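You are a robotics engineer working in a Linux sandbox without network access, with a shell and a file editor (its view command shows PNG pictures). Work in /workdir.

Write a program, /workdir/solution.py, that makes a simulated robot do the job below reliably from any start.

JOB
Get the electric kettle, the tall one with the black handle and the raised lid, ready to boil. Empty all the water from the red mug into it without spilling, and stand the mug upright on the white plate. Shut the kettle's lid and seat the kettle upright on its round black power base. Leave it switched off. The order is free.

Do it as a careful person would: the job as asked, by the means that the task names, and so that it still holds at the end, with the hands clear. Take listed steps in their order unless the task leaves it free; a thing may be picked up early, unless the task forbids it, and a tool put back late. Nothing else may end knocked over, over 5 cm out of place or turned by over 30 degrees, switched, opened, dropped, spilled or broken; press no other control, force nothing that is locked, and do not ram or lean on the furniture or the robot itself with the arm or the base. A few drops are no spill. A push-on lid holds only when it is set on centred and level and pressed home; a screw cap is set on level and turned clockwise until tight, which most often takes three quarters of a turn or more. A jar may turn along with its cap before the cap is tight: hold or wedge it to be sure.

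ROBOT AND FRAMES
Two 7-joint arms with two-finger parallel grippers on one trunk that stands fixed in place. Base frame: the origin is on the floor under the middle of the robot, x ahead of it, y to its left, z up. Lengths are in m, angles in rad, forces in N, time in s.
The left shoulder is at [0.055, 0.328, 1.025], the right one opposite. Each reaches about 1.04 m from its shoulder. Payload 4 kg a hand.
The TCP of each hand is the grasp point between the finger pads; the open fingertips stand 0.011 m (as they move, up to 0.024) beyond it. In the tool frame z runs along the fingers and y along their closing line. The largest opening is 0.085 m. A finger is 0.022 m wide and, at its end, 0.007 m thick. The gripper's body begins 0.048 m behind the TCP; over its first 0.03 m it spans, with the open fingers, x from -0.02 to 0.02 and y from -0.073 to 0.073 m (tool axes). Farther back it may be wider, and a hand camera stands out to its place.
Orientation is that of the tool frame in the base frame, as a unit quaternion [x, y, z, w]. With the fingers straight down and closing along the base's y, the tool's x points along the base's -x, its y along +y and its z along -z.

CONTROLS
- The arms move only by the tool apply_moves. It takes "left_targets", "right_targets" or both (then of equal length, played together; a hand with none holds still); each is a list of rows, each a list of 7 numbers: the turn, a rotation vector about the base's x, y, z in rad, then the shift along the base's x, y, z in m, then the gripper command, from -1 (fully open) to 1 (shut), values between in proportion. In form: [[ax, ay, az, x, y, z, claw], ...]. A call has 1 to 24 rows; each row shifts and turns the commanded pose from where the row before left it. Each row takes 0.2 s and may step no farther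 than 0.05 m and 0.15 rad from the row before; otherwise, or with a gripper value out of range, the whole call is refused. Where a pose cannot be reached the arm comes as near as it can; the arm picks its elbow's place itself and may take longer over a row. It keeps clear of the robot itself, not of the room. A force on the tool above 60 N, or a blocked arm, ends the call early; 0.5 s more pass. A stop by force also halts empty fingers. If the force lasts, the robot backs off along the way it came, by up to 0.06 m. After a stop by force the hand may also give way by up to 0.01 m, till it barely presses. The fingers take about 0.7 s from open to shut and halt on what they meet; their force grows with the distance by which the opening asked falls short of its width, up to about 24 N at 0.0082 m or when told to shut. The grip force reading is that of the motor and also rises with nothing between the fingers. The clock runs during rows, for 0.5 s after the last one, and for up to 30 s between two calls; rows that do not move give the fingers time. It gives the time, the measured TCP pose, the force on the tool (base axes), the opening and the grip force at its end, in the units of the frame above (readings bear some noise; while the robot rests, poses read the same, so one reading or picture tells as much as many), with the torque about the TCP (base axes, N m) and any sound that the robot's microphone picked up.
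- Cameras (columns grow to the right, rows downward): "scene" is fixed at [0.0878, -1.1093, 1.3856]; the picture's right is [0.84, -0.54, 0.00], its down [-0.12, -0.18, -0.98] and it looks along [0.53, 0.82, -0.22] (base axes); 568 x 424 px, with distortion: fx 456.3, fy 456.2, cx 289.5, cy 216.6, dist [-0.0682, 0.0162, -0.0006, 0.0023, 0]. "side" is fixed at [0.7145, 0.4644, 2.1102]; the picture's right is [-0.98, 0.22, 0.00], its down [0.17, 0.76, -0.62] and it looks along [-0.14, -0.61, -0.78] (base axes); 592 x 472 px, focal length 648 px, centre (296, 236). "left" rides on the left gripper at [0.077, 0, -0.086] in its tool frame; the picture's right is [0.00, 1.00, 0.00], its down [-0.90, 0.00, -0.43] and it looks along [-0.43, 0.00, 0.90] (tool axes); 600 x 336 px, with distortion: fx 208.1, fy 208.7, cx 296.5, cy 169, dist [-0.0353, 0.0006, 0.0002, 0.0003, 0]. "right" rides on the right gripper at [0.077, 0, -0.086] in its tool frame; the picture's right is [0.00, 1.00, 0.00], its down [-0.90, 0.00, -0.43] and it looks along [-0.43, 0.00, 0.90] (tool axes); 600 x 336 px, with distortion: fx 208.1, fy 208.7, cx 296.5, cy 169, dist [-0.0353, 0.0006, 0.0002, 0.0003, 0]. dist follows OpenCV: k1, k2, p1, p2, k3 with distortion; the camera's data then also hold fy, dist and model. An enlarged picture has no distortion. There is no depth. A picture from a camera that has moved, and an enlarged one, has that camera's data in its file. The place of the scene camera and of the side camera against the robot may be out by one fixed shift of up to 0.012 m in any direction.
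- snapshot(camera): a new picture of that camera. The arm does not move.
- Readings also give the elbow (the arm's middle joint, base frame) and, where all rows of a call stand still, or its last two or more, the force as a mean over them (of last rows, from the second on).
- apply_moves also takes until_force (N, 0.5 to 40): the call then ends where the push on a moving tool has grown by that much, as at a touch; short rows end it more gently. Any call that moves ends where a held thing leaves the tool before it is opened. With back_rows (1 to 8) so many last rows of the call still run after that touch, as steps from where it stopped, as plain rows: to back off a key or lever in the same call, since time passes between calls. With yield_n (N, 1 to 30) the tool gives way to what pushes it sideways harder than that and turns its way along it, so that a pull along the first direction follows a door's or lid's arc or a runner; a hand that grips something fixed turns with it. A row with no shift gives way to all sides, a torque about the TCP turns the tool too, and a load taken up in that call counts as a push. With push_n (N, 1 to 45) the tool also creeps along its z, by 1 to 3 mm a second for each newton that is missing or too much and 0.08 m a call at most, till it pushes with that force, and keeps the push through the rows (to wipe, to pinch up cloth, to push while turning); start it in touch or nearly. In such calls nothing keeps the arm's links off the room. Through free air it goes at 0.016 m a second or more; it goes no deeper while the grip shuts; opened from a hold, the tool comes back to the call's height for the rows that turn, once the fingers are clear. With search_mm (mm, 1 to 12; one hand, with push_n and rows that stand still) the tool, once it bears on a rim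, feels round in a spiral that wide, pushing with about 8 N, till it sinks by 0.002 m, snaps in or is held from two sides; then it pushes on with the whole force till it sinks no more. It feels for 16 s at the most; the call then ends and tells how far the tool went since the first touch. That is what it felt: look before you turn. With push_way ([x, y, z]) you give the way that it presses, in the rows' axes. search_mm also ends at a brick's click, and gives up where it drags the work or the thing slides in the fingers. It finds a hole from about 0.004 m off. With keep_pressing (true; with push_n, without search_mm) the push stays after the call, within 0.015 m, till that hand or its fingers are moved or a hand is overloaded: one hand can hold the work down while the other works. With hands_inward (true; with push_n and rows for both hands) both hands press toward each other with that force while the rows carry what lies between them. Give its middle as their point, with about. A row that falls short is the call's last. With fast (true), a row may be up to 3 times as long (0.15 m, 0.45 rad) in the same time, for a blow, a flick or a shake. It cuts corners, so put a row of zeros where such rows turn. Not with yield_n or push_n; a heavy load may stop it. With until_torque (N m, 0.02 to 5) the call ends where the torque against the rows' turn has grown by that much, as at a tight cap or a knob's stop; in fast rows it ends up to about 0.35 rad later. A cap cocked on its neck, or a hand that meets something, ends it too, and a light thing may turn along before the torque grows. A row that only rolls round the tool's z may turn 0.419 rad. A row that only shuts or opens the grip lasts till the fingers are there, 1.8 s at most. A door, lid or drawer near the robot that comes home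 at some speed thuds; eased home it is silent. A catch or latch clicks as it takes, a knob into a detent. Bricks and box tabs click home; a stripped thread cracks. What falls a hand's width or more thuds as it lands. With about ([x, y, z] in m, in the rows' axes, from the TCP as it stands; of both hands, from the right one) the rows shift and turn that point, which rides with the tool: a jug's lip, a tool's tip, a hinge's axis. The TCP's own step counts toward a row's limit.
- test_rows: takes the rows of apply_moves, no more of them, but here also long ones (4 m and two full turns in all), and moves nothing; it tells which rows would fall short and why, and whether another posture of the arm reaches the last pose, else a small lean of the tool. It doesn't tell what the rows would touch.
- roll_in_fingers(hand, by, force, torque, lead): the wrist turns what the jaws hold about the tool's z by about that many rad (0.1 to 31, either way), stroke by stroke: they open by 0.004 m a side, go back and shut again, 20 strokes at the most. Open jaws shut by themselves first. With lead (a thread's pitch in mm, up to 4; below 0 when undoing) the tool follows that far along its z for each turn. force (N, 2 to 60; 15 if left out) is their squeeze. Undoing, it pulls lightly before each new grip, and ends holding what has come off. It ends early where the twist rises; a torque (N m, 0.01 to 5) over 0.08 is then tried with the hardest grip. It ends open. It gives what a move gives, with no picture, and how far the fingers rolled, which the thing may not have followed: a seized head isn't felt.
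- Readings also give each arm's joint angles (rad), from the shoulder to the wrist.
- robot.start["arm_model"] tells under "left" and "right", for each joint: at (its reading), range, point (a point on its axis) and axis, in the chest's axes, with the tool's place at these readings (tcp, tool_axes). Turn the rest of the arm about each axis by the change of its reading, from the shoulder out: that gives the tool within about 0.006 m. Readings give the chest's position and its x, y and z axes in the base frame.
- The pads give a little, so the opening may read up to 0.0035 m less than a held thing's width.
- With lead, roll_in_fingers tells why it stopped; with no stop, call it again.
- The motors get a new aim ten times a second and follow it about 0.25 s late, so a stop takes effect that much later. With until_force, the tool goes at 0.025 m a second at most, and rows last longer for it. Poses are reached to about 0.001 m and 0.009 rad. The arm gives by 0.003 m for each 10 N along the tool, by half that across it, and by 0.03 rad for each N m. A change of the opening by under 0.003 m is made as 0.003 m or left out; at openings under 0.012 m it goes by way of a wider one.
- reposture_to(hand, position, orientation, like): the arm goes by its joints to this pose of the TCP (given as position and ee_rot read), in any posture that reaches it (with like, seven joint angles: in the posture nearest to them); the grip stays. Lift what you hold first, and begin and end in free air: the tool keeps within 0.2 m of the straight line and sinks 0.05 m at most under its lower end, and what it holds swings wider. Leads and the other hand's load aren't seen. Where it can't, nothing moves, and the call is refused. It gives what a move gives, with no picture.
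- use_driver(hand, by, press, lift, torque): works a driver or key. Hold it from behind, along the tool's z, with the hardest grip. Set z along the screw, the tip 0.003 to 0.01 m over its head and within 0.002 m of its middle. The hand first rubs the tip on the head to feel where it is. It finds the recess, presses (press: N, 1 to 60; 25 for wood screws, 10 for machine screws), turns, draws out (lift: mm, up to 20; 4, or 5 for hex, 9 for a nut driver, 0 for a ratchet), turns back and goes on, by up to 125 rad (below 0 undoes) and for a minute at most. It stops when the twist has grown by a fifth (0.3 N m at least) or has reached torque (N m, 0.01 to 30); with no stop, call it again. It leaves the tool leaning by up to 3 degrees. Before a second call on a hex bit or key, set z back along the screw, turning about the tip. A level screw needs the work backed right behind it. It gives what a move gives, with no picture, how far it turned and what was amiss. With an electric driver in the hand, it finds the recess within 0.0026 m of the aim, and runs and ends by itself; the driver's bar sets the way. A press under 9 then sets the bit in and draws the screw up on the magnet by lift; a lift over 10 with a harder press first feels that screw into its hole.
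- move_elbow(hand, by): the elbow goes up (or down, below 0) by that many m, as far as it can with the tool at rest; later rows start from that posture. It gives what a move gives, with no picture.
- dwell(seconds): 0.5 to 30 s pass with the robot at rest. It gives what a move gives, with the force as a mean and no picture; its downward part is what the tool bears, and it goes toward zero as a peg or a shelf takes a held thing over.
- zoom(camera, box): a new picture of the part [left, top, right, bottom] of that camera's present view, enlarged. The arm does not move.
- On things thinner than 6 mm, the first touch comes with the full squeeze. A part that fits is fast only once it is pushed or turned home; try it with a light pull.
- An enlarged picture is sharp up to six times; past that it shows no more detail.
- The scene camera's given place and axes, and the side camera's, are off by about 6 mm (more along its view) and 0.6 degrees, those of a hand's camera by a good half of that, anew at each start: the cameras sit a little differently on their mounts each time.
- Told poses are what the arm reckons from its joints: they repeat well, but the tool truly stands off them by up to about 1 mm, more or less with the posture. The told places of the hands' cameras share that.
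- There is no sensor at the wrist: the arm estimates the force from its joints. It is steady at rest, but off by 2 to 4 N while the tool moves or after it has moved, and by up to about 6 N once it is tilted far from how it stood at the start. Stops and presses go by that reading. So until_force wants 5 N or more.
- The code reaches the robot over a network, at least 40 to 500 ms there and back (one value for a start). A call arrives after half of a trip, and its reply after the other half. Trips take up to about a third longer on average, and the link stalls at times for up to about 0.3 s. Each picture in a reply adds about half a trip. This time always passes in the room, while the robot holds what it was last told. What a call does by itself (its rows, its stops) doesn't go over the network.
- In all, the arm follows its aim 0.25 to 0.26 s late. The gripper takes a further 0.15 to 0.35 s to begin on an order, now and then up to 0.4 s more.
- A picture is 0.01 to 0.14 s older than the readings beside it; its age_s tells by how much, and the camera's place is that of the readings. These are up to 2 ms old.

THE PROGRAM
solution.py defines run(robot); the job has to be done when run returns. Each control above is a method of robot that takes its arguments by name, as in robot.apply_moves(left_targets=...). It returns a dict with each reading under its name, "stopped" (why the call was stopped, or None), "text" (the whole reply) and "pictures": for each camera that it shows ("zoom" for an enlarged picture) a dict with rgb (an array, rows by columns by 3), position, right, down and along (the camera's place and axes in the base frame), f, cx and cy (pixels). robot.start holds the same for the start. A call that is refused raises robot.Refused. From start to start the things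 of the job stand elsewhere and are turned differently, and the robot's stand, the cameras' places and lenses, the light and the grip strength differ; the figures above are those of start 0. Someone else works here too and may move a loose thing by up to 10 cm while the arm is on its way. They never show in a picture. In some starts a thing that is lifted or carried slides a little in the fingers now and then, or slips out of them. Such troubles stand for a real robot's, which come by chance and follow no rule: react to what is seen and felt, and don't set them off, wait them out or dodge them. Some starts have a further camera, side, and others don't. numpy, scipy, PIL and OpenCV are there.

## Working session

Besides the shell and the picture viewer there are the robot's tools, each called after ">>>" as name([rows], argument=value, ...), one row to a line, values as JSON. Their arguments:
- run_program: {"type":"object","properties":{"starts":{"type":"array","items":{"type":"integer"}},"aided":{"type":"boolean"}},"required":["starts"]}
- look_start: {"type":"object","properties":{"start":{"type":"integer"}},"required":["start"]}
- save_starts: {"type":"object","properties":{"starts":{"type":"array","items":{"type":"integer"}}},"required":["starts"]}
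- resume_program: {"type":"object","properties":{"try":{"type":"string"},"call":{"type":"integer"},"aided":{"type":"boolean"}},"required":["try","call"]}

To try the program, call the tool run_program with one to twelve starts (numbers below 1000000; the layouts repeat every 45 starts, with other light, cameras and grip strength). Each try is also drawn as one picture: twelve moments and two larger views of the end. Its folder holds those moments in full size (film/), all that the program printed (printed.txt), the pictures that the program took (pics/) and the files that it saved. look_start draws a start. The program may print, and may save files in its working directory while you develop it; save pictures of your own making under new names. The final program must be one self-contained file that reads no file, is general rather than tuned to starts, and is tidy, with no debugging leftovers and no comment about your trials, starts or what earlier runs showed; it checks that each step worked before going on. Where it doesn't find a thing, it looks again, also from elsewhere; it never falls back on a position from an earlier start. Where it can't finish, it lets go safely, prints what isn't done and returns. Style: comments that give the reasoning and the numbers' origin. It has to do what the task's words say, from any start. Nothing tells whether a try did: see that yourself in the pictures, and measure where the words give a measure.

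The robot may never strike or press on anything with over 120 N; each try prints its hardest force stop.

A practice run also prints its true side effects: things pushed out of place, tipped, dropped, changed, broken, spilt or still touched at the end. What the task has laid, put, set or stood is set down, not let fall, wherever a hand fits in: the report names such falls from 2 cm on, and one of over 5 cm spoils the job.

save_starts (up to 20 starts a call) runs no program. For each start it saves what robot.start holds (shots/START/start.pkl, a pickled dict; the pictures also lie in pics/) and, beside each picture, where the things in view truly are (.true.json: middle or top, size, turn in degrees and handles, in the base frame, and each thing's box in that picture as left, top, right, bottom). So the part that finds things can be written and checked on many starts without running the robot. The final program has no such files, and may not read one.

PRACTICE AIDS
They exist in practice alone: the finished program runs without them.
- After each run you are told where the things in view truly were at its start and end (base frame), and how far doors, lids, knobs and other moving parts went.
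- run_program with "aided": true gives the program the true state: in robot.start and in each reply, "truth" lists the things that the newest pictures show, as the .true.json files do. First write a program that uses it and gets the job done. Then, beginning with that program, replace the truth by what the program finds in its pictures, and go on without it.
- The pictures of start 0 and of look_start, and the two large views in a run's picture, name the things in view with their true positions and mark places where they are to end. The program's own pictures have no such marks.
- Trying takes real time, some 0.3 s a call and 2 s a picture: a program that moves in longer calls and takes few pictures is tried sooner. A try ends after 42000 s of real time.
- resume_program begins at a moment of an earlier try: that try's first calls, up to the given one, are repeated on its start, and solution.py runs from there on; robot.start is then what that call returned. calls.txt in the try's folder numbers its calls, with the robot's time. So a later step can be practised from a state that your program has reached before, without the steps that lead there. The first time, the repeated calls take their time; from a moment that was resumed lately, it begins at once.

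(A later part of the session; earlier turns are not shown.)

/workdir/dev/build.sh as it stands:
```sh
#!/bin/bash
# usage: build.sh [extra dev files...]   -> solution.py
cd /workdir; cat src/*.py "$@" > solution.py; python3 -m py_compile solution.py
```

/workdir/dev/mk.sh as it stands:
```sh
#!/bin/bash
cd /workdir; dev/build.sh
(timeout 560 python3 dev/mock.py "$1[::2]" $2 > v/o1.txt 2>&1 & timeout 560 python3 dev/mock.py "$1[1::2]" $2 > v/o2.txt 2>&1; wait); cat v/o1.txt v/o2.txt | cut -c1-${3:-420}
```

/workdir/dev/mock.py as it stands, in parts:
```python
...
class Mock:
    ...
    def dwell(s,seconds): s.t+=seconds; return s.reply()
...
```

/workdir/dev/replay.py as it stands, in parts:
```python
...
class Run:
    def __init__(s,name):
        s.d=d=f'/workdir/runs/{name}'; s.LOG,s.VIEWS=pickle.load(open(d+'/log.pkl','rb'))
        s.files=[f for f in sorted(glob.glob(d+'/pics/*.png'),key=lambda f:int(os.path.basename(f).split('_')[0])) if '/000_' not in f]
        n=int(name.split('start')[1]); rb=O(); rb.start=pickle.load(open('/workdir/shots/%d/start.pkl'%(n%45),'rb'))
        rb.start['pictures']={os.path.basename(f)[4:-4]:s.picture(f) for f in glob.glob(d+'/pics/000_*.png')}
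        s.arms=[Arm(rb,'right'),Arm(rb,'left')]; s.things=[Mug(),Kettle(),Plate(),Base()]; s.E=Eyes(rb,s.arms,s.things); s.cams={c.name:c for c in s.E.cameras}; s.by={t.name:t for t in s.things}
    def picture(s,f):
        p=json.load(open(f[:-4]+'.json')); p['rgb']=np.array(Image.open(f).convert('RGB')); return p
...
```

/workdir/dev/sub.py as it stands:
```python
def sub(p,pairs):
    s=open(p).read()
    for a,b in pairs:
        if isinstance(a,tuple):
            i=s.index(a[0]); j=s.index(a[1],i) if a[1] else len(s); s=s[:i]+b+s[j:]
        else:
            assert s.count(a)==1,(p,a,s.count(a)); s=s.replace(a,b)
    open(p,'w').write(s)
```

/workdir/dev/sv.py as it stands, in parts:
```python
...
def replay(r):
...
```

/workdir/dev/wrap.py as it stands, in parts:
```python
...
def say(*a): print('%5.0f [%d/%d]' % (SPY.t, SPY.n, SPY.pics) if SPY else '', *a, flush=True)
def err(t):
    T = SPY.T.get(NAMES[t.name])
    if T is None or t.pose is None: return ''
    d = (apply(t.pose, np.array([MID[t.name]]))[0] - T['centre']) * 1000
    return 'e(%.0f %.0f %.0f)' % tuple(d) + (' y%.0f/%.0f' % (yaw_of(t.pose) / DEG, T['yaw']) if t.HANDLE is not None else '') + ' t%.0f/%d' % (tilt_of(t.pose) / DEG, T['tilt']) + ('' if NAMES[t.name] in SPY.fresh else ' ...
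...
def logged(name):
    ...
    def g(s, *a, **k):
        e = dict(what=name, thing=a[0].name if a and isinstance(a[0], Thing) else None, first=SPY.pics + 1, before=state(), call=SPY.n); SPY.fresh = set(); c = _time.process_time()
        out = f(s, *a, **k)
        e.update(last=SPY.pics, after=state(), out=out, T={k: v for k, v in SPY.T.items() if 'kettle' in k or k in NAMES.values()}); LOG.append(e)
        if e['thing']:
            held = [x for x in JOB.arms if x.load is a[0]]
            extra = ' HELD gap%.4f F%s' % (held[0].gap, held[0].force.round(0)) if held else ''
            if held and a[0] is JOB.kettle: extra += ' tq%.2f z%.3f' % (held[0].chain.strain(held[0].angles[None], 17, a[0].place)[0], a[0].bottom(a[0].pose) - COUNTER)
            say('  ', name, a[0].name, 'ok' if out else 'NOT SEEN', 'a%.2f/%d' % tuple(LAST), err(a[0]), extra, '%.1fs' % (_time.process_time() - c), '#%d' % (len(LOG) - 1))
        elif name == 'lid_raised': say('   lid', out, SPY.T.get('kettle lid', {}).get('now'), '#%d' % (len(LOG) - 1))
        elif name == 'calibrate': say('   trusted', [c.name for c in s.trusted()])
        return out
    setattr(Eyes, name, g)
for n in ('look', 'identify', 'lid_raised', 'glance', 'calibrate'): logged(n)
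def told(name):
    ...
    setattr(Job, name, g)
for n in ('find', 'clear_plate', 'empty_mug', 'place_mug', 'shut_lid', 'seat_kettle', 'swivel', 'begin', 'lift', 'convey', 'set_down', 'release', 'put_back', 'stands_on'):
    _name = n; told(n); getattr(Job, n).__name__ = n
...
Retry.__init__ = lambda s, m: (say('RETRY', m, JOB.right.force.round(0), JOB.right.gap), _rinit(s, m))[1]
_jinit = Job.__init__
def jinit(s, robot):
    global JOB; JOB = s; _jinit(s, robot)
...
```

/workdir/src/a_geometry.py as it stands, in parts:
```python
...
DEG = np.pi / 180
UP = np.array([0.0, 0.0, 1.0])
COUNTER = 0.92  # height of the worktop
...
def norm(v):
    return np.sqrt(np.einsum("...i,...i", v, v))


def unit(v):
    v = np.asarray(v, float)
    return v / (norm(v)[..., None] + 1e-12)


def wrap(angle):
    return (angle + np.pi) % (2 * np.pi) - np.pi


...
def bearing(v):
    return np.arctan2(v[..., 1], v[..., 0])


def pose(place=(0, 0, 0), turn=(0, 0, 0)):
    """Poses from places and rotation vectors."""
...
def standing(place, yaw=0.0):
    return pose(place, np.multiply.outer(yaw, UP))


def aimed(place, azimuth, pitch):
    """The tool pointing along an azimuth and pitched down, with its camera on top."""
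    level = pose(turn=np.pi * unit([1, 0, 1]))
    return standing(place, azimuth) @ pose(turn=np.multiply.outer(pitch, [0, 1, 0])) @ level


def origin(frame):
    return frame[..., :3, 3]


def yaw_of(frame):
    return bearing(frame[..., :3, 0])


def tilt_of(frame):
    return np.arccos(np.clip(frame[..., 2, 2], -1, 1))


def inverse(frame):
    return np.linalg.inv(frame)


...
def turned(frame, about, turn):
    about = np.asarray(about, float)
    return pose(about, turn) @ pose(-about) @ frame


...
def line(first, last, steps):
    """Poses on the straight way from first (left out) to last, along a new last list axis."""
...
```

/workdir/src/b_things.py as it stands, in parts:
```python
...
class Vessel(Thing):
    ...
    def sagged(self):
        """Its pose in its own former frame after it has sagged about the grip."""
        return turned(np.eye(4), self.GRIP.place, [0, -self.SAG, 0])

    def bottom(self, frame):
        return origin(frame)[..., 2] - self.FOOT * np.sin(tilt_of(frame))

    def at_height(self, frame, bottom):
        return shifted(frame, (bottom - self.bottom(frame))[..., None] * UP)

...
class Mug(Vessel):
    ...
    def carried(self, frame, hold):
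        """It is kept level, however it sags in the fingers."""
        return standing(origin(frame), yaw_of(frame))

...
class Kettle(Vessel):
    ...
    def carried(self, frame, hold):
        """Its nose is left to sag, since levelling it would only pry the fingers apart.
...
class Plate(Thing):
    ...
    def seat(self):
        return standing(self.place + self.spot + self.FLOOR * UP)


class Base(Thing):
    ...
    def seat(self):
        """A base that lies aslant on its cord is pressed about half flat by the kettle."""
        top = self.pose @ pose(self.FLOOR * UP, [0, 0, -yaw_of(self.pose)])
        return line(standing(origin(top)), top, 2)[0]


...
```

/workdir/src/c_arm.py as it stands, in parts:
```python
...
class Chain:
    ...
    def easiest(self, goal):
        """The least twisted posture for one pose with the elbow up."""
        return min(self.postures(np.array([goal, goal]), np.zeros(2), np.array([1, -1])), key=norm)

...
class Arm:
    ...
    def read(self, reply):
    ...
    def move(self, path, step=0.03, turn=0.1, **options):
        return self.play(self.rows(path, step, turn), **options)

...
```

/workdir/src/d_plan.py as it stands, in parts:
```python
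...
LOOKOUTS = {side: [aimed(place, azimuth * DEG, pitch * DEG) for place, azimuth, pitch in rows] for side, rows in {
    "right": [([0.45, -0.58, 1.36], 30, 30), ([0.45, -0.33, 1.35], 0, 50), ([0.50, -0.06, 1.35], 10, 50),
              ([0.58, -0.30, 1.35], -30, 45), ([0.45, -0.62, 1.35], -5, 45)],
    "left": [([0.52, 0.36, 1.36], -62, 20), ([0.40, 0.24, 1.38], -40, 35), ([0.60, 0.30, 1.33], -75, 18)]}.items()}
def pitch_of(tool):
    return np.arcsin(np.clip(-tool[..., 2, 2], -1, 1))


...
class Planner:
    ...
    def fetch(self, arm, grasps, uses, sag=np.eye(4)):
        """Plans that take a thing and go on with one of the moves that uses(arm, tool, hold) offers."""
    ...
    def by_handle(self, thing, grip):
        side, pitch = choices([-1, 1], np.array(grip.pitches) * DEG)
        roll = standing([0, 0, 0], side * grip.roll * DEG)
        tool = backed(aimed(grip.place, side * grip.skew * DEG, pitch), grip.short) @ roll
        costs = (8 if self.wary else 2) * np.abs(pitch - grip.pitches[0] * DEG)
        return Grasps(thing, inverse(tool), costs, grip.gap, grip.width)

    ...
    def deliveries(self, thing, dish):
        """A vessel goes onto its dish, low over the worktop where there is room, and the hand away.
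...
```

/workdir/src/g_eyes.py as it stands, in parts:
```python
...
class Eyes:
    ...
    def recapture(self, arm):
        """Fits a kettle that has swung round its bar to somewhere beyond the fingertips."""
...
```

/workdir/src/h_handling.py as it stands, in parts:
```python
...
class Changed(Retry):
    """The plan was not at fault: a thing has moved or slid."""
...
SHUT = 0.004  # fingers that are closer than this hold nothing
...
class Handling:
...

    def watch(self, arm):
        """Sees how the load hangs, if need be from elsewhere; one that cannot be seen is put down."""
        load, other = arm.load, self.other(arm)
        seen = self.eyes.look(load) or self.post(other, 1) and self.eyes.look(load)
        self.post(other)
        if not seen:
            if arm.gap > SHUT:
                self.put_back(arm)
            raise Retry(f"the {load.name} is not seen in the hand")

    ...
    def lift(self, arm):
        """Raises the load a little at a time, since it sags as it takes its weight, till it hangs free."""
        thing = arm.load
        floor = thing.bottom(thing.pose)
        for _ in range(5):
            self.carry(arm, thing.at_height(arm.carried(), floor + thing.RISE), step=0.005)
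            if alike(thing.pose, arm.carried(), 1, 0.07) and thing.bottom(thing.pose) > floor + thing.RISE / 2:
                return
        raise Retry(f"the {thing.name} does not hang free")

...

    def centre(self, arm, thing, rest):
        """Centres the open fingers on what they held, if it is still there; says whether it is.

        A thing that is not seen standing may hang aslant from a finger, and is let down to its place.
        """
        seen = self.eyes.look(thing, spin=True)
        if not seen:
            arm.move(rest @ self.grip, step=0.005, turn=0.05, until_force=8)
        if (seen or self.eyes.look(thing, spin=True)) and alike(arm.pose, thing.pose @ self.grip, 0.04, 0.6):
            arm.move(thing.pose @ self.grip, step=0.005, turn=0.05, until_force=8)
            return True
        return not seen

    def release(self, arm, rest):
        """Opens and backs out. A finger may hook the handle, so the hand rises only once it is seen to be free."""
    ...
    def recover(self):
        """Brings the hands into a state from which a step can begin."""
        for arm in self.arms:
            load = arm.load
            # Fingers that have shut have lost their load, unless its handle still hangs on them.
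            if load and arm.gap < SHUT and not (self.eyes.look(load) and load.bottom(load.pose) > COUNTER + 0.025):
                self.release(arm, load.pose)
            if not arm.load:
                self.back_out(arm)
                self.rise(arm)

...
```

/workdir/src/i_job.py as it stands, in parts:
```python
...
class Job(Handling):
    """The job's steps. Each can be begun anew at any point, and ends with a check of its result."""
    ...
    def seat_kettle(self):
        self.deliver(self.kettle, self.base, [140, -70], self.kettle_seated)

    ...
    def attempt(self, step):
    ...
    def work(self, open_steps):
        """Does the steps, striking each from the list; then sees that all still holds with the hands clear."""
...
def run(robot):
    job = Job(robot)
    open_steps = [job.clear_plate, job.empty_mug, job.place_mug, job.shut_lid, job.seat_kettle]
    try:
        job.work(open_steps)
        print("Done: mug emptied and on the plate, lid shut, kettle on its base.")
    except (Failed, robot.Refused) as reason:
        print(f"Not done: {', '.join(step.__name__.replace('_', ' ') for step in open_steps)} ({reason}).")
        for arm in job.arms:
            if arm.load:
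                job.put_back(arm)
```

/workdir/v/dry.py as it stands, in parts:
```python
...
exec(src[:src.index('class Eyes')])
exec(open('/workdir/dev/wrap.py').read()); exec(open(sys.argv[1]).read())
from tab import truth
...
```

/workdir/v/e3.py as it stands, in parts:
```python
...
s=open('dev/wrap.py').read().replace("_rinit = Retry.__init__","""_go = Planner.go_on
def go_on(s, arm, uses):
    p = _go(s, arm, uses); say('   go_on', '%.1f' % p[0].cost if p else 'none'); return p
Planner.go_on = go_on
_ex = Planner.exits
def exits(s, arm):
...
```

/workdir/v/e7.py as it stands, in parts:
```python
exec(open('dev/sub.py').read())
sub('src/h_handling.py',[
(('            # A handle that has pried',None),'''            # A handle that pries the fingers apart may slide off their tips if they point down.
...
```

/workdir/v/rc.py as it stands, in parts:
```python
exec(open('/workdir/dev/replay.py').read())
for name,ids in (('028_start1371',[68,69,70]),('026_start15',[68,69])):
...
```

```bash
cd /workdir && python3 - <<'EOF'
exec(open('dev/sub.py').read())
sub('src/h_handling.py',[
('''    def watch(self, arm):
        """Sees how the load hangs, if need be from elsewhere; one that cannot be seen is put down."""
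        load, other = arm.load, self.other(arm)
''','''    def swung(self, arm):
        """Fingers that have closed to the bar's own thickness no longer hold the kettle like a fork."""
        return arm.load is self.kettle and SHUT < arm.gap < Kettle.GRIP.width - 0.007

    def watch(self, arm):
        """Sees how the load hangs, if need be from elsewhere; one that cannot be seen is put down."""
        load, other = arm.load, self.other(arm)
        if self.swung(arm):
            raise Changed("the kettle has swung round in the fingers")
'''),
('''        thing = arm.load
        floor = thing.bottom(thing.pose)
''','''        thing = arm.load
        floor, thing.lifted = thing.bottom(thing.pose), True
'''),
('''    def centre(self, arm, thing, rest):''','''    def stand_up(self, arm):
        """Sets down a kettle that has swung out beyond the fingers and hangs aslant in their pinch.

        It is lowered till its foot bears, and rocked back about that point while it pivots between the pads.
        """
        kettle = self.kettle
        self.eyes.recapture(arm)
        arm.move(kettle.at_height(kettle.pose, COUNTER) @ inverse(arm.hold), step=0.005, until_force=6)
        axis = unit(np.cross(kettle.pose[:3, 2], UP))
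        toe = kettle.place + Kettle.FOOT * np.cross(kettle.pose[:3, 2], axis)
        rocking = turned(kettle.pose, toe, np.outer(np.linspace(0, tilt_of(kettle.pose), 7)[1:], axis))
        rigid = rocking @ inverse(arm.hold)
        path = line(arm.pose, aimed(origin(rigid[-1]), bearing(rigid[-1, :3, 2]), 15 * DEG), len(rigid))
        path[:, :3, 3] = origin(rigid)
        arm.move(path, step=0.005, turn=0.05, until_force=25)
        kettle.pose, self.grip = rocking[-1], inverse(rocking[-1]) @ path[-1]
        self.release(arm, kettle.pose)

    def centre(self, arm, thing, rest):'''),
('''        for arm in self.arms:
            load = arm.load
''','''        for arm in self.arms:
            if self.swung(arm):
                self.stand_up(arm)
            load = arm.load
'''),
])
EOF
sed -n 268,290p runs/028_start1371/calls.txt | cut -c1-200; echo; grep -n "" runs/026_start15/calls.txt | sed -n 338,348p | cut -c1-200; sed -n 98,110p runs/026_start15/out.txt | cut -c1-200; ls runs/028_start1371 runs/020* | head -30; ls dev
```

```text
268 392.8 s zoom
269 393.4 s zoom
270 394.1 s zoom
271 395.3 s zoom
272 395.9 s zoom
273 399.8 s apply_moves
274 403.2 s apply_moves
275 403.7 s zoom
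276 404.3 s zoom
277 405.0 s zoom
278 408.8 s test_rows
279 411.1 s apply_moves
280 411.6 s zoom
281 412.2 s zoom
282 412.8 s zoom
283 416.5 s test_rows
284 419.0 s apply_moves
285 422.9 s apply_moves
286 426.6 s apply_moves
287 427.0 s zoom
288 427.6 s zoom
289 428.2 s zoom
290 433.9 s apply_moves

338:338 334.1 s zoom
339:339 334.3 s zoom
340:340 334.5 s zoom
341:341 334.7 s zoom
342:342 335.8 s test_rows
343:343 338.6 s apply_moves
344:344 338.9 s test_rows
345:345 340.1 s apply_moves
346:346 340.3 s zoom
347:347 340.4 s zoom
348:348 340.6 s zoom
  326 [331/256] lift right F [ 1.  3. -1.] gap 0.0384
  330 [336/260]    look kettle ok a0.70/1350 e(-0 0 1) y129/129 t10/10  HELD gap0.0473 F[  4.   2. -16.] tq0.77 z0.001 1.1s #66
  334 [341/264]    look kettle ok a0.70/1327 e(0 0 0) y129/129 t10/10  HELD gap0.0473 F[  3.   2. -16.] tq0.76 z0.029 0.9s #67
  334 [341/264] convey right  power base F [  3.   2. -16.] gap 0.0473
  334 [341/264]    go_on 0.1
  339 [343/264]     > appl stopped in row 4 (right hand): the held thing left the tool; the commanded pose is now the measured one
  339 [343/264] RETRY stopped in row 4 (right hand): the held thing left the tool; the commanded pose is now the measured one [  3.   3. -11.] 0.0258
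  339 [343/264] seat_kettle
  339 [343/264] convey right  power base F [  3.   3. -11.] gap 0.0258
  339 [343/264]    go_on 0.4
  340 [349/268]    look kettle NOT SEEN a0.17/1173 e(-14 -62 45) y129/-148 t10/41  HELD gap0.0258 F[  4.   2. -12.] tq0.77 z0.063 2.7s #68
  346 [355/272]    look kettle NOT SEEN a0.16/1137 e(-14 -62 45) y129/-148 t10/41  HELD gap0.0258 F[  4.   2. -12.] tq0.77 z0.063 2.7s #69
  352 [357/272] put_back right F [  4.   2. -12.] gap 0.0258
runs/020_start2:
calls.txt
film
film.png
pics
printed.txt
solution.py

runs/028_start1371:
calls.txt
film
film.png
log.pkl
out.txt
pics
printed.txt
solution.py
acc.py
aid.py
aid_eyes.py
build.sh
data.py
det.py
e1.py
e2.py
e3.py
e4.py
e5.py
e6.py
e7.py
e8.py
fing.py
g1.py
g2.py
g3.py
g4.py
g5.py
held.py
lay.py
lib0.py
mk.sh
mock.py
mont.py
pdbg.py
pm.py
ptest.py
ptest2.py
quick.py
replay.py
shape.py
show.py
sub.py
survey_only.py
sv.py
sv2.py
tab.py
util.py
wrap.py
x1.py
```

```bash
cd /workdir && python3 - <<'EOF'
exec(open('dev/sub.py').read())
sub('src/h_handling.py',[
('''        arm.move(path, step=0.005, turn=0.05, until_force=25)
''','''        for tool in path:
            arm.move(tool, step=0.005, turn=0.05, until_force=15)
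'''),
])
EOF
cat > dev/mkresume.py <<'EOF'
# writes dev/resume.py: goes on from logged states (dev only)
import sys,base64,zlib
exec(open('/workdir/dev/replay.py').read())
S=[]
for name,i in eval(sys.argv[1]):
    R=Run(name); n=int(name.split('start')[1]); st=pickle.load(open('/workdir/shots/%d/start.pkl'%(n%45),'rb'))
    pics={os.path.basename(f)[4:-4]:R.picture(f) for f in glob.glob(R.d+'/pics/000_*.png')}
    for p in pics.values(): p['rgb']=p['rgb'].shape
    st={k:v for k,v in st.items() if k not in('pictures','truth')}; st['pictures']=pics
    cal=[e for e in R.LOG if e['what']=='look'][-1]
    trusted=[l for l in open(R.d+'/out.txt') if 'trusted' in l][0]
    S.append((st,R.LOG[i]['before'],trusted))
open('/workdir/dev/resume.py','w').write('''
import base64, zlib
STATES = pickle.loads(zlib.decompress(base64.b64decode(%r)))
def _run(robot):
    now = robot.dwell(seconds=.5)
    st, state, trusted = min(STATES, key=lambda s: norm(origin(s[1]['arms']['right'][0]) - now['right_position']))
    for p in st['pictures'].values(): p['rgb'] = np.zeros(p['rgb'], np.uint8)
    robot.start = st; job = Job(robot); job.missing = []; by = {t.name: t for t in job.things}
    for c in job.eyes.cameras: c.error = state['errors'][c.name]; c.trusted = repr(c.name) in trusted
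    for t in job.things: t.pose = state['things'][t.name]
    job.kettle.lid = state['lid']; job.kettle.lifted = True; job.gap = Kettle.GRIP.gap; job.trail = [job.kettle.pose]
    for a in job.arms:
        _, _, _, ld, a.hold = state['arms'][a.side]; a.load = by.get(ld); a.claw = 1. if ld else -1.; a.read(now)
    job.recover(); job.attempt(job.seat_kettle); job.work([]); print('Done')
'''%base64.b64encode(zlib.compress(pickle.dumps(S))).decode())
EOF
python3 dev/mkresume.py "[('028_start1371',68),('026_start15',68)]"; python3 - <<'EOF'
exec(open('/workdir/dev/sub.py').read())
sub('/workdir/dev/wrap.py',[("'release', 'put_back', 'stands_on')","'release', 'put_back', 'stands_on', 'stand_up')"),
("for n in ('look', 'identify', 'lid_raised', 'glance', 'calibrate'): logged(n)","for n in ('look', 'identify', 'lid_raised', 'glance', 'calibrate', 'recapture'): logged(n)"),
("        elif name == 'calibrate':","        elif name == 'recapture': say('   recapture', 'a%.2f/%d' % tuple(LAST), err(s.kettle), origin(inverse(a[0].hold)), '#%d' % (len(LOG) - 1))\n        elif name == 'calibrate':")])
EOF
time dev/mk.sh "range(0,23)" "" 260
```

```text
 0 ok  m126 k-170 t388+55 rep6 d0.80 tq0.93 ez1.29 r:ket -170>109 r:mug 126>-49 c2.0 g0.7 g1.1 c0.9 c0.2 c1.7 g1.1  
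 2 ok  m-28 k153 t302+14 rep4 d0.68 tq0.79 ez1.28 c1.6 g1.1 g3.2 c0.7 c0.2 c3.4 g2.3  
 4 BAD m-84 k23 t348+50 rep1 d0.73 tq0.00 ez1.17 r:mug -84>-50 c2.0 g1.7 g1.9 c1.1 c0.5 c- RETRY(no way found for the arm) c- RETRY(no way found for the arm) c- RETRY(no way found for the arm) c- RETRY(no way found for the arm) c- RETRY(no way found for the ar
 6 ok  m-6 k19 t407+39 rep3 d0.76 tq0.87 ez1.24 r:mug -6>-50 c2.7 g1.2 g0.8 c1.2 c0.2 l:ket 19>0 r:ket 0>-70 c3.1 g1.4  
 8 BAD m-138 k5 t427+144 rep4 d0.86 tq0.00 ez1.14 r:mug -138>-49 c4.9 g2.2 g- RETRY(no way found to carry it on) c2.9 g2.9 c2.0 c0.6 c- RETRY(no way found for the arm) c- RETRY(no way found for the arm) c- RETRY(no way found for the arm) c- RETRY(no way found 
10 ok  m25 k13 t384+24 rep4 d0.75 tq0.85 ez1.30 r:mug 25>-50 c1.5 g0.5 g1.3 c2.4 c0.2 l:ket 13>139 c2.5 g1.0  
12 ok  m15 k159 t332+26 rep4 d0.77 tq0.85 ez1.28 r:mug 15>-49 c2.1 g1.1 g1.0 c0.6 c0.2 c2.1 g1.6  
14 ok  m147 k159 t343+35 rep4 d0.90 tq1.10 ez1.25 r:mug 147>-49 c2.4 g1.3 g0.9 c0.6 c0.2 c3.3 g2.0  
16 ok  m108 k124 t336+31 rep4 d0.76 tq0.95 ez1.27 r:mug 108>-49 c2.0 g1.0 g1.2 c0.9 c0.2 c3.1 g2.9  
18 ok  m49 k9 t377+29 rep4 d0.78 tq0.86 ez1.27 r:mug 49>-49 c2.6 g1.8 g0.5 l:ket 9>109 c0.9 c0.4 c1.4 g0.8  
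20 ok  m70 k-7 t291+13 rep2 d0.71 tq0.97 ez1.29 c1.3 g0.9 g0.8 c1.3 c0.2 c2.1 g1.5  
22 ok  m78 k78 t336+19 rep4 d0.84 tq1.03 ez1.20 r:mug 78>-49 c1.4 g0.5 g0.5 c1.5 c0.2 c3.0 g1.4  
 1 ok  m-165 k-167 t326+37 rep3 d0.65 tq0.84 ez1.34 r:mug -165>-50 c3.2 g1.7 g1.8 c0.6 c0.2 c1.4 g0.3  
 3 ok  m-19 k162 t301+14 rep4 d0.71 tq0.89 ez1.31 c2.9 g1.6 g1.3 c0.6 c0.2 c1.2 g0.3  
 5 ok  m-86 k80 t362+27 rep3 d0.88 tq1.09 ez1.28 r:mug -86>-50 c1.0 g0.1 g0.4 c1.4 c0.2 r:ket 80>139 c2.3 g1.3  
 7 ok  m-141 k73 t321+34 rep2 d0.67 tq0.89 ez1.33 r:mug -141>-49 c2.5 g0.2 g1.3 c1.4 c0.2 c0.2 g0.1  
 9 ok  m3 k-105 t380+69 rep6 d0.74 tq0.92 ez1.35 l:ket -105>-180 r:mug 3>-50 c2.7 g1.5 g0.7 c0.5 c0.2 c1.2 g0.2  
11 ok  m-121 k113 t330+20 rep4 d0.77 tq0.89 ez1.30 r:mug -121>-50 c1.4 g0.6 g1.2 c1.0 c0.2 c1.2 g0.6  
13 ok  m-95 k-94 t364+45 rep4 d0.65 tq0.85 ez1.25 r:ket -94>-30 r:mug -95>179 c2.7 g1.7 g3.8 c1.2 c0.2 c1.0 g0.5  
15 ok  m89 k123 t343+41 rep5 d0.70 tq0.86 ez1.34 r:mug 89>-50 c2.5 g0.8 g1.7 c0.9 c0.2 c1.4 g0.5  
17 ok  m-62 k140 t304+23 rep4 d0.80 tq0.88 ez1.29 c2.6 g1.9 g1.3 c0.8 c0.2 c3.3 g1.5  
19 ok  m-5 k-45 t336+40 rep3 d0.87 tq1.04 ez1.26 r:mug -5>-180 c2.9 g1.5 g2.6 c0.8 c0.2 c2.0 g1.1  
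21 ok  m175 k-83 t322+33 rep2 d0.88 tq1.03 ez1.24 r:ket -83>-29 c3.2 g1.5 g1.7 c1.1 c0.2 c2.2 g1.5  
real	8m1.463s
user	13m55.484s
sys	0m2.159s
```

```bash
cd /workdir && cat > v/dl.py <<'EOF'
import sys; sys.argv=sys.argv[:1]+sys.argv[1:]; ARG=sys.argv[1:]
__name__='x'
exec(open('/workdir/dev/mock.py').read())
def setup(n):
    global R
    R=Mock(n); R.stage=''; J=Job(R)
    for t,T in zip(J.things,R.T): t.pose=T.pose
    J.mug.pose=J.plate.seat()@standing([0,0,0],-1); J.kettle.lid=0
    J.right.pose=LOOKOUTS['right'][0]; J.right.angles=J.right.chain.easiest(J.right.pose)
    return J
def best(J,yaw=None):
    k=J.kettle
    if yaw is not None: k.pose=standing(k.place,yaw*DEG)
    g=J.planner.by_handle(k,k.GRIP); p=J.planner.fetch(J.right,g,J.planner.deliveries(k,J.base),k.sagged())
    return p
if ARG[0]=='scan':
  for n in eval(ARG[1]):
    J=setup(n); print(n,'K',J.kettle.place,'B',J.base.place,'P',J.plate.place,'yaw %.0f'%(yaw_of(J.kettle.pose)/DEG))
    for lean in eval(ARG[3]):
        Kettle.LEAN=lean*DEG; o=[]
        for yaw in eval(ARG[2]):
            p=best(J,yaw); o.append('%4d:%s'%(yaw,'%.1f(p%.0f)'%(p[0].cost,pitch_of(p[0].paths[1][-1])/DEG) if p else '   -    '))
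        print('   lean',lean,*o,flush=True)
EOF
python3 v/dl.py scan "[4]" "[23,60,100,140,180,-70]" "[0,4,8]" & python3 v/dl.py scan "[8]" "[5,60,100,140,180,-70]" "[0,4,8]" > v/o2.txt; wait; cat v/o2.txt; grep "^ 4\|^ 8" v/o1.txt | cut -c1-200
```

```text
4 K [ 0.55  -0.061  0.92 ] B [ 0.793 -0.346  0.92 ] P [ 0.569 -0.555  0.92 ] yaw 23
   lean 0   23:   -       60:2.2(p8)  100:0.8(p14)  140:   -      180:0.8(p8)  -70:3.2(p22)
   lean 4   23:   -       60:2.3(p8)  100:1.1(p22)  140:   -      180:0.9(p8)  -70:3.6(p22)
   lean 8   23:   -       60:2.7(p8)  100:1.2(p22)  140:   -      180:1.1(p14)  -70:   -    
8 K [ 0.48  -0.257  0.92 ] B [ 0.76  -0.835  0.92 ] P [ 0.436 -0.734  0.92 ] yaw 5
   lean 0    5:10.1(p22)   60:3.4(p22)  100:   -      140:   -      180:2.5(p8)  -70:3.6(p22)
   lean 4    5:20.2(p22)   60:3.4(p22)  100:   -      140:   -      180:2.5(p8)  -70:6.0(p22)
   lean 8    5:   -       60:3.9(p22)  100:   -      140:   -      180:2.4(p8)  -70:   -    
 4 BAD m-84 k23 t348+50 rep1 d0.73 tq0.00 ez1.17 r:mug -84>-50 c2.0 g1.7 g1.9 c1.1 c0.5 c- RETRY(no way found for the arm) c- RETRY(no way found for the arm) c- RETRY(no way found for the arm) c- RETR
 8 BAD m-138 k5 t427+144 rep4 d0.86 tq0.00 ez1.14 r:mug -138>-49 c4.9 g2.2 g- RETRY(no way found to carry it on) c2.9 g2.9 c2.0 c0.6 c- RETRY(no way found for the arm) c- RETRY(no way found for the ar
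```

```bash
cd /workdir && sed -i 's/self.deliver(self.kettle, self.base, \[140, -70\], self.kettle_seated)/self.deliver(self.kettle, self.base, [140, 180, 80, -70], self.kettle_seated)/' src/i_job.py && grep -n "140, 180" src/i_job.py && time dev/mk.sh "[4,8]+list(range(23,38))" "" 260
```

```text
115:        self.deliver(self.kettle, self.base, [140, 180, 80, -70], self.kettle_seated)
 4 ok  m-84 k23 t373+26 rep3 d0.73 tq0.95 ez1.17 r:mug -84>-50 c2.0 g1.7 g1.9 c1.1 c0.5 l:ket 23>79 c1.0 g0.4  
 8 ok  m-138 k5 t453+60 rep6 d0.86 tq1.04 ez1.14 r:mug -138>-49 c4.9 g2.2 g- RETRY(no way found to carry it on) c2.9 g2.9 c2.0 c0.6 l:ket 5>80 c2.7 g1.2  
23 ok  m129 k-106 t377+56 rep4 d0.75 tq0.82 ez1.28 l:ket -106>-180 r:mug 129>179 c3.8 g2.5 g1.3 c0.5 c0.2 c1.0 g0.5  
25 ok  m88 k-88 t293+22 rep3 d0.74 tq0.90 ez1.35 c2.2 g1.6 g7.7 c0.5 c0.2 c1.8 g1.0  
27 ok  m102 k172 t332+30 rep3 d0.67 tq0.84 ez1.35 r:mug 102>-49 c2.0 g1.5 g1.6 c0.6 c0.2 c1.0 g0.2  
29 ok  m65 k-15 t296+22 rep4 d0.76 tq0.98 ez1.28 c2.2 g1.8 g1.0 c1.3 c0.2 c2.5 g1.5  
31 ok  m-13 k-96 t380+33 rep4 d0.84 tq1.03 ez1.24 r:ket -96>-30 r:mug -13>-180 c2.6 g1.4 g0.8 c1.2 c0.4 c2.0 g1.4  
33 ok  m50 k-173 t388+70 rep5 d0.76 tq0.94 ez1.23 r:ket -173>80 r:mug 50>-50 c1.8 g0.8 g1.7 c0.5 c0.2 c2.6 g2.0  
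35 ok  m34 k88 t322+25 rep3 d0.79 tq0.87 ez1.29 r:mug 34>-50 c1.8 g0.4 g1.5 c1.1 c0.3 c1.9 g0.7  
37 ok  m94 k96 t433+36 rep6 d0.84 tq1.02 ez1.17 c2.2 g1.0 r:ket 60>20 c1.8 g1.7 g2.4 c1.8 c0.4 r:ket 20>140 c2.9 g1.4  
 4 ok  m-84 k23 t373+27 rep3 d0.73 tq0.95 ez1.17 r:mug -84>-50 c2.0 g1.7 g1.9 c1.1 c0.5 l:ket 23>79 c1.0 g0.4  
 8 ok  m-138 k5 t453+63 rep6 d0.86 tq1.04 ez1.14 r:mug -138>-49 c4.9 g2.2 g- RETRY(no way found to carry it on) c2.9 g2.9 c2.0 c0.6 l:ket 5>80 c2.7 g1.2  
24 ok  m103 k29 t390+33 rep4 d0.79 tq0.91 ez1.31 r:mug 103>-49 c1.5 g0.6 g2.1 c1.1 c0.2 l:ket 29>79 c2.5 g1.2  
26 ok  m42 k-87 t299+19 rep4 d0.73 tq0.87 ez1.30 c3.6 g2.1 g7.1 c0.6 c0.2 c1.7 g1.0  
28 ok  m19 k74 t385+31 rep4 d0.86 tq1.06 ez1.29 r:mug 19>-49 c1.2 g0.4 g0.5 c0.6 c0.3 l:ket 74>139 c1.9 g0.5  
30 ok  m-99 k-9 t382+15 rep5 d0.83 tq1.04 ez1.22 r:mug -99>179 c2.0 g1.3 g0.5 r:ket -9>-89 c0.4 c0.4 c1.4 g0.5  
32 ok  m-89 k-174 t321+20 rep3 d0.75 tq0.89 ez1.32 r:mug -89>-50 c2.5 g2.2 g0.9 c0.6 c0.4 c1.4 g0.5  
34 ok  m-15 k138 t335+15 rep3 d0.88 tq1.06 ez1.28 l:mug -15>-50 c1.3 g0.7 g0.9 c0.6 c0.4 c1.8 g0.6  
36 ok  m131 k-119 t347+22 rep5 d0.78 tq0.87 ez1.23 r:ket -119>-29 c2.8 g1.7 g1.8 c1.2 c0.4 c2.3 g1.2  
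real	6m21.021s
user	10m14.971s
sys	0m2.734s
```

```bash
cd /workdir && dev/build.sh dev/wrap.py dev/resume.py
```

```text
(no output)
```

>>> resume_program(try="028_start1371", call=274, aided=true)

```text
start 1371: the program ran to its end; ended at 590 s after 124 calls; force stops 0; side effects: none; picture: runs/029_start1371/film.png
truly, at the start (base frame, m): mug middle [0.485, -0.31, 0.967], turned 175.0 degrees; electric kettle middle [0.596, -0.032, 1.031], turned -83.0 degrees; side plate middle [0.566, -0.551, 0.93], turned -24.0 degrees; kettle lid middle [0.599, -0.051, 1.195], turned to 81.9 degrees (shut 0.0, open 82.0); kettle base middle [0.907, -0.599, 0.931], turned -85.0 degrees; hob screw middle [0.54, 0.34, 0.928], turned -90.0 degrees; hob screw middle [0.536, 0.25, 0.923], turned -87.0 degrees; hob screw middle [0.562, 0.282, 0.923], turned 47.0 degrees; blanking cap middle [0.57, 0.47, 0.944], turned -90.0 degrees; gas union middle [0.57, 0.47, 0.935], turned -90.0 degrees; insulating tape middle [0.55, 0.12, 0.929], turned -90.0 degrees; hob screw middle [0.654, 0.32, 0.932], turned -90.0 degrees; screw dish middle [0.67, 0.32, 0.933], turned -90.0 degrees; hob screw middle [0.674, 0.335, 0.927], turned 48.0 degrees; hob screw middle [0.68, 0.306, 0.932], turned -90.0 degrees; tool drawer middle [0.465, 0.319, 0.774], slid to 0.0 (shut 0.0, open 0.42)
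truly, at the end (base frame, m): mug middle [0.561, -0.537, 0.974], turned 112.0 degrees; electric kettle middle [0.883, -0.623, 1.047], turned -142.0 degrees; side plate middle [0.566, -0.551, 0.93], turned -24.0 degrees; kettle lid middle [0.906, -0.605, 1.155], turned to -0.0 degrees (shut 0.0, open 82.0); kettle base middle [0.907, -0.599, 0.931], turned -85.0 degrees; blanking cap middle [0.57, 0.47, 0.944], turned -90.0 degrees; microwave door middle [0.575, -0.913, 1.11], turned to 0.0 degrees (shut 0.0, open 95.0); hob screw middle [0.54, 0.34, 0.928], turned -90.0 degrees; hob screw middle [0.562, 0.282, 0.923], turned 47.0 degrees; gas union middle [0.57, 0.47, 0.935], turned -90.0 degrees
truly, parts that move: kettle lid turns from 0 (shut) to 82 (open) degrees: 81.9 at the start, -0 to 81.9 on the way, -0 at the end; tool drawer slides from 0 (shut) to 420 (open) mm: 0 at the start, 0 to 0 on the way, 0 at the end; microwave door turns from 0 (shut) to 95 (open) degrees: 0 at the start, 0 to 0 on the way, 0 at the end; extension switch turns from -10 (shut) to 10 (open) degrees: 10 at the start, 10 to 10 on the way, 10 at the end; kettle switch turns from 0 (shut) to 14 (open) degrees: -0 at the start, -0 to -0 on the way, 0 at the end
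```

```bash
cd /workdir && cut -c1-190 runs/029_start1371/out.txt
```

```text
  405 [1/0] stand_up right F [ -3.   5. -11.] gap 0.026
  405 [3/2]    recapture a0.75/683 e(2 2 1) y-142/-144 t50/50 [ 0.115 -0.002  0.168] #0
  427 [10/2] release right  F [-10.   4.  14.] gap 0.026
  430 [14/5]    look kettle ok a0.72/1157 e(1 2 1) y-151/-151 t3/3  1.6s #1
  435 [15/5]    exit NONE
  442 [16/5]     > appl right hand out of reach, approached as far as the arm can: row 8 (row 8: joint 4 at its end (1 is at the shoulder); short by 0.009 m and 0.0 rad)
  442 [19/8]    look kettle ok a0.75/1183 e(1 2 1) y-151/-151 t3/3  1.4s #2
  448 [20/8] seat_kettle
  448 [20/8] stands_on kettle power base 
  448 [23/11]    look kettle ok a0.74/1191 e(1 2 0) y-151/-151 t3/3  0.4s #3
  448 [26/14]    look power base ok a0.68/442 e(2 2 -0) t0/0  0.2s #4
  448 [26/14]    on seat [-0.219  0.308 -0.011] tilt 3.0 False
  448 [28/16]    look mug ok a0.77/153 e(2 2 -1) y113/112 t0/0  0.7s #5
  448 [31/19]    look kettle ok a0.74/1190 e(1 2 1) y-151/-151 t3/3  1.5s #6
  448 [33/21]    look plate ok a0.97/177 e(2 1 -0) t0/0  0.1s #7
  448 [36/24]    look power base ok a0.67/443 e(2 2 -0) t0/0  0.2s #8
  448 [36/24] begin 
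  448 [36/24]    plan right cost 1.0 az -57 pitch 5
  475 [42/27]    look mug ok a0.62/230 e(1 -3 -5) y112/112 t1/0  0.2s #9
  475 [45/30]    look kettle ok a0.72/980 e(1 2 1) y-151/-151 t3/3  0.4s #10
  482 [49/33]    look kettle ok a0.70/1087 e(1 2 1) y-151/-151 t3/3  2.1s #11
  488 [53/36]    look kettle ok a0.71/1024 e(1 2 1) y-151/-151 t3/3  0.5s #12
  496 [55/36] lift right F [-8.  3. -1.] gap 0.0385
  499 [59/39]    look kettle ok a0.72/892 e(1 2 1) y-142/-142 t4/4  HELD gap0.0413 F[ -3.   3. -18.] tq0.75 z0.026 0.6s #13
  504 [63/42]    look kettle ok a0.70/896 e(1 2 0) y-139/-139 t7/7  HELD gap0.0415 F[ -3.   3. -18.] tq0.81 z0.030 0.7s #14
  504 [63/42] convey right  power base F [ -3.   3. -18.] gap 0.0415
  504 [63/42]    go_on 1.5
  509 [68/45]    look kettle ok a0.70/885 e(1 2 1) y-139/-139 t9/9  HELD gap0.0415 F[ -2.   2. -16.] tq0.82 z0.045 0.6s #15
  509 [71/48]    look power base ok a0.63/385 e(2 2 -0) t0/0  0.3s #16
  518 [75/51]    look kettle ok a0.71/877 e(1 2 1) y-140/-140 t9/9  HELD gap0.0420 F[ -3.   2. -16.] tq0.96 z0.045 0.5s #17
  518 [78/54]    look power base ok a0.68/279 e(2 2 -0) t0/0  0.3s #18
  527 [82/57]    look kettle ok a0.71/849 e(2 4 1) y-140/-140 t9/9  HELD gap0.0415 F[ -4.   2. -16.] tq0.96 z0.046 0.6s #19
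  527 [84/59]    look power base ok a0.54/236 e(2 2 -0) t0/0  0.2s #20
  527 [84/59]    end pose: tilt 5 yaw -140 [0.    0.    0.021] q [ 0.4  1.1  1.1  1.4 -1.5 -0.6  0.1]
  527 [84/59] set_down right  F [ -4.   2. -16.] gap 0.0415
  534 [88/62]    look kettle ok a0.73/840 e(2 4 1) y-142/-142 t5/5  HELD gap0.0408 F[ -5.   3. -14.] tq1.10 z0.016 0.6s #21
  548 [93/62] release right  F [-3.  0. -1.] gap 0.0385
  551 [97/65]    look kettle ok a0.71/850 e(2 3 1) y-141/-141 t1/1  1.6s #22
  557 [98/65]    exit 0.3 [-0.055  0.058  0.005]
  560 [103/68]    look kettle ok a0.67/1046 e(2 4 1) y-142/-142 t0/0  1.6s #23
  566 [104/68] stands_on kettle power base 
  566 [107/71]    look kettle ok a0.69/953 e(2 3 -0) y-142/-142 t0/0  0.5s #24
  566 [109/73]    look power base ok a0.58/233 e(2 2 -0) t0/0  0.2s #25
  566 [109/73]    on seat [ 0.001 -0.003  0.   ] tilt 0.2 True
  582 [112/73] place_mug
  582 [112/73] stands_on mug plate 
  582 [115/76]    look mug ok a0.76/271 e(2 2 -1) y113/112 t0/0  0.2s #26
  582 [118/79]    look plate ok a0.98/325 e(2 1 -0) t0/0  0.2s #27
  582 [118/79]    on seat [ 0.002 -0.003 -0.001] tilt 0.3 True
  582 [118/79] seat_kettle
  582 [118/79] stands_on kettle power base 
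  582 [121/82]    look kettle ok a0.74/1178 e(2 3 -0) y-142/-142 t0/0  0.5s #28
  582 [124/85]    look power base ok a0.59/314 e(2 2 -0) t0/0  0.3s #29
  582 [124/85]    on seat [ 0.001 -0.003  0.001] tilt 0.1 True
Done
  582 [124/85] end
```

View /workdir/runs/029_start1371/film.png

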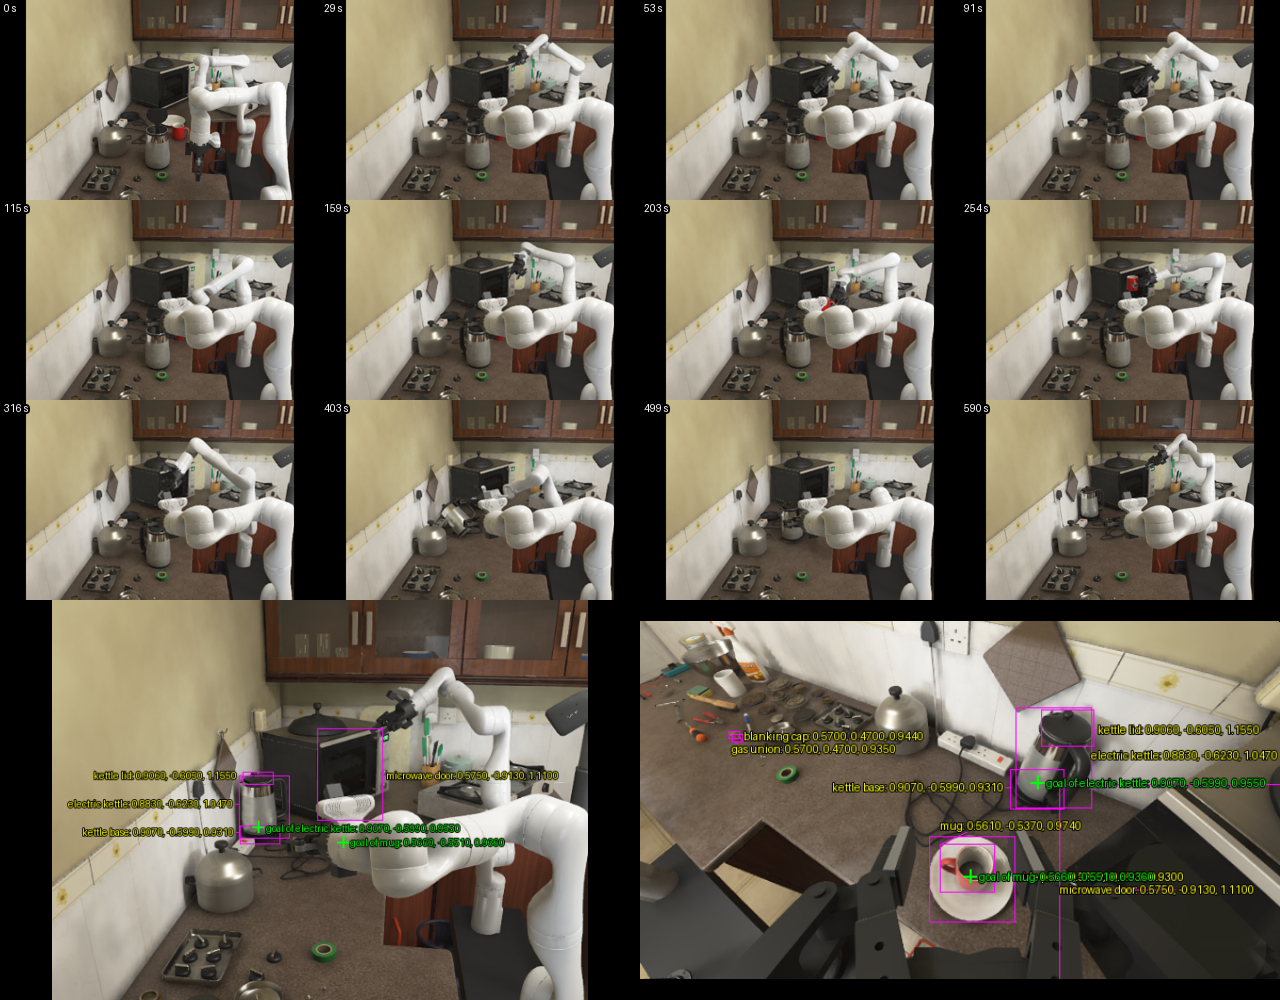

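```bash
cd /workdir && python3 - <<'EOF'
exec(open('dev/sub.py').read())
sub('src/i_job.py',[("    except (Failed, robot.Refused) as reason:\n","    except Exception as reason:  # whatever the cause, a load must not be left in the air\n")])
sub('dev/wrap.py',[("_jinit = Job.__init__\n","""_work = Job.work
def work(s, steps):
    try: _work(s, steps)
    except Exception: traceback.print_exc(file=sys.stdout); raise
Job.work = work
_jinit = Job.__init__
""")])
EOF
cp -r src old/src_run030; dev/build.sh dev/wrap.py; awk 'length>120' src/*.py
```

```text
(no output)
```

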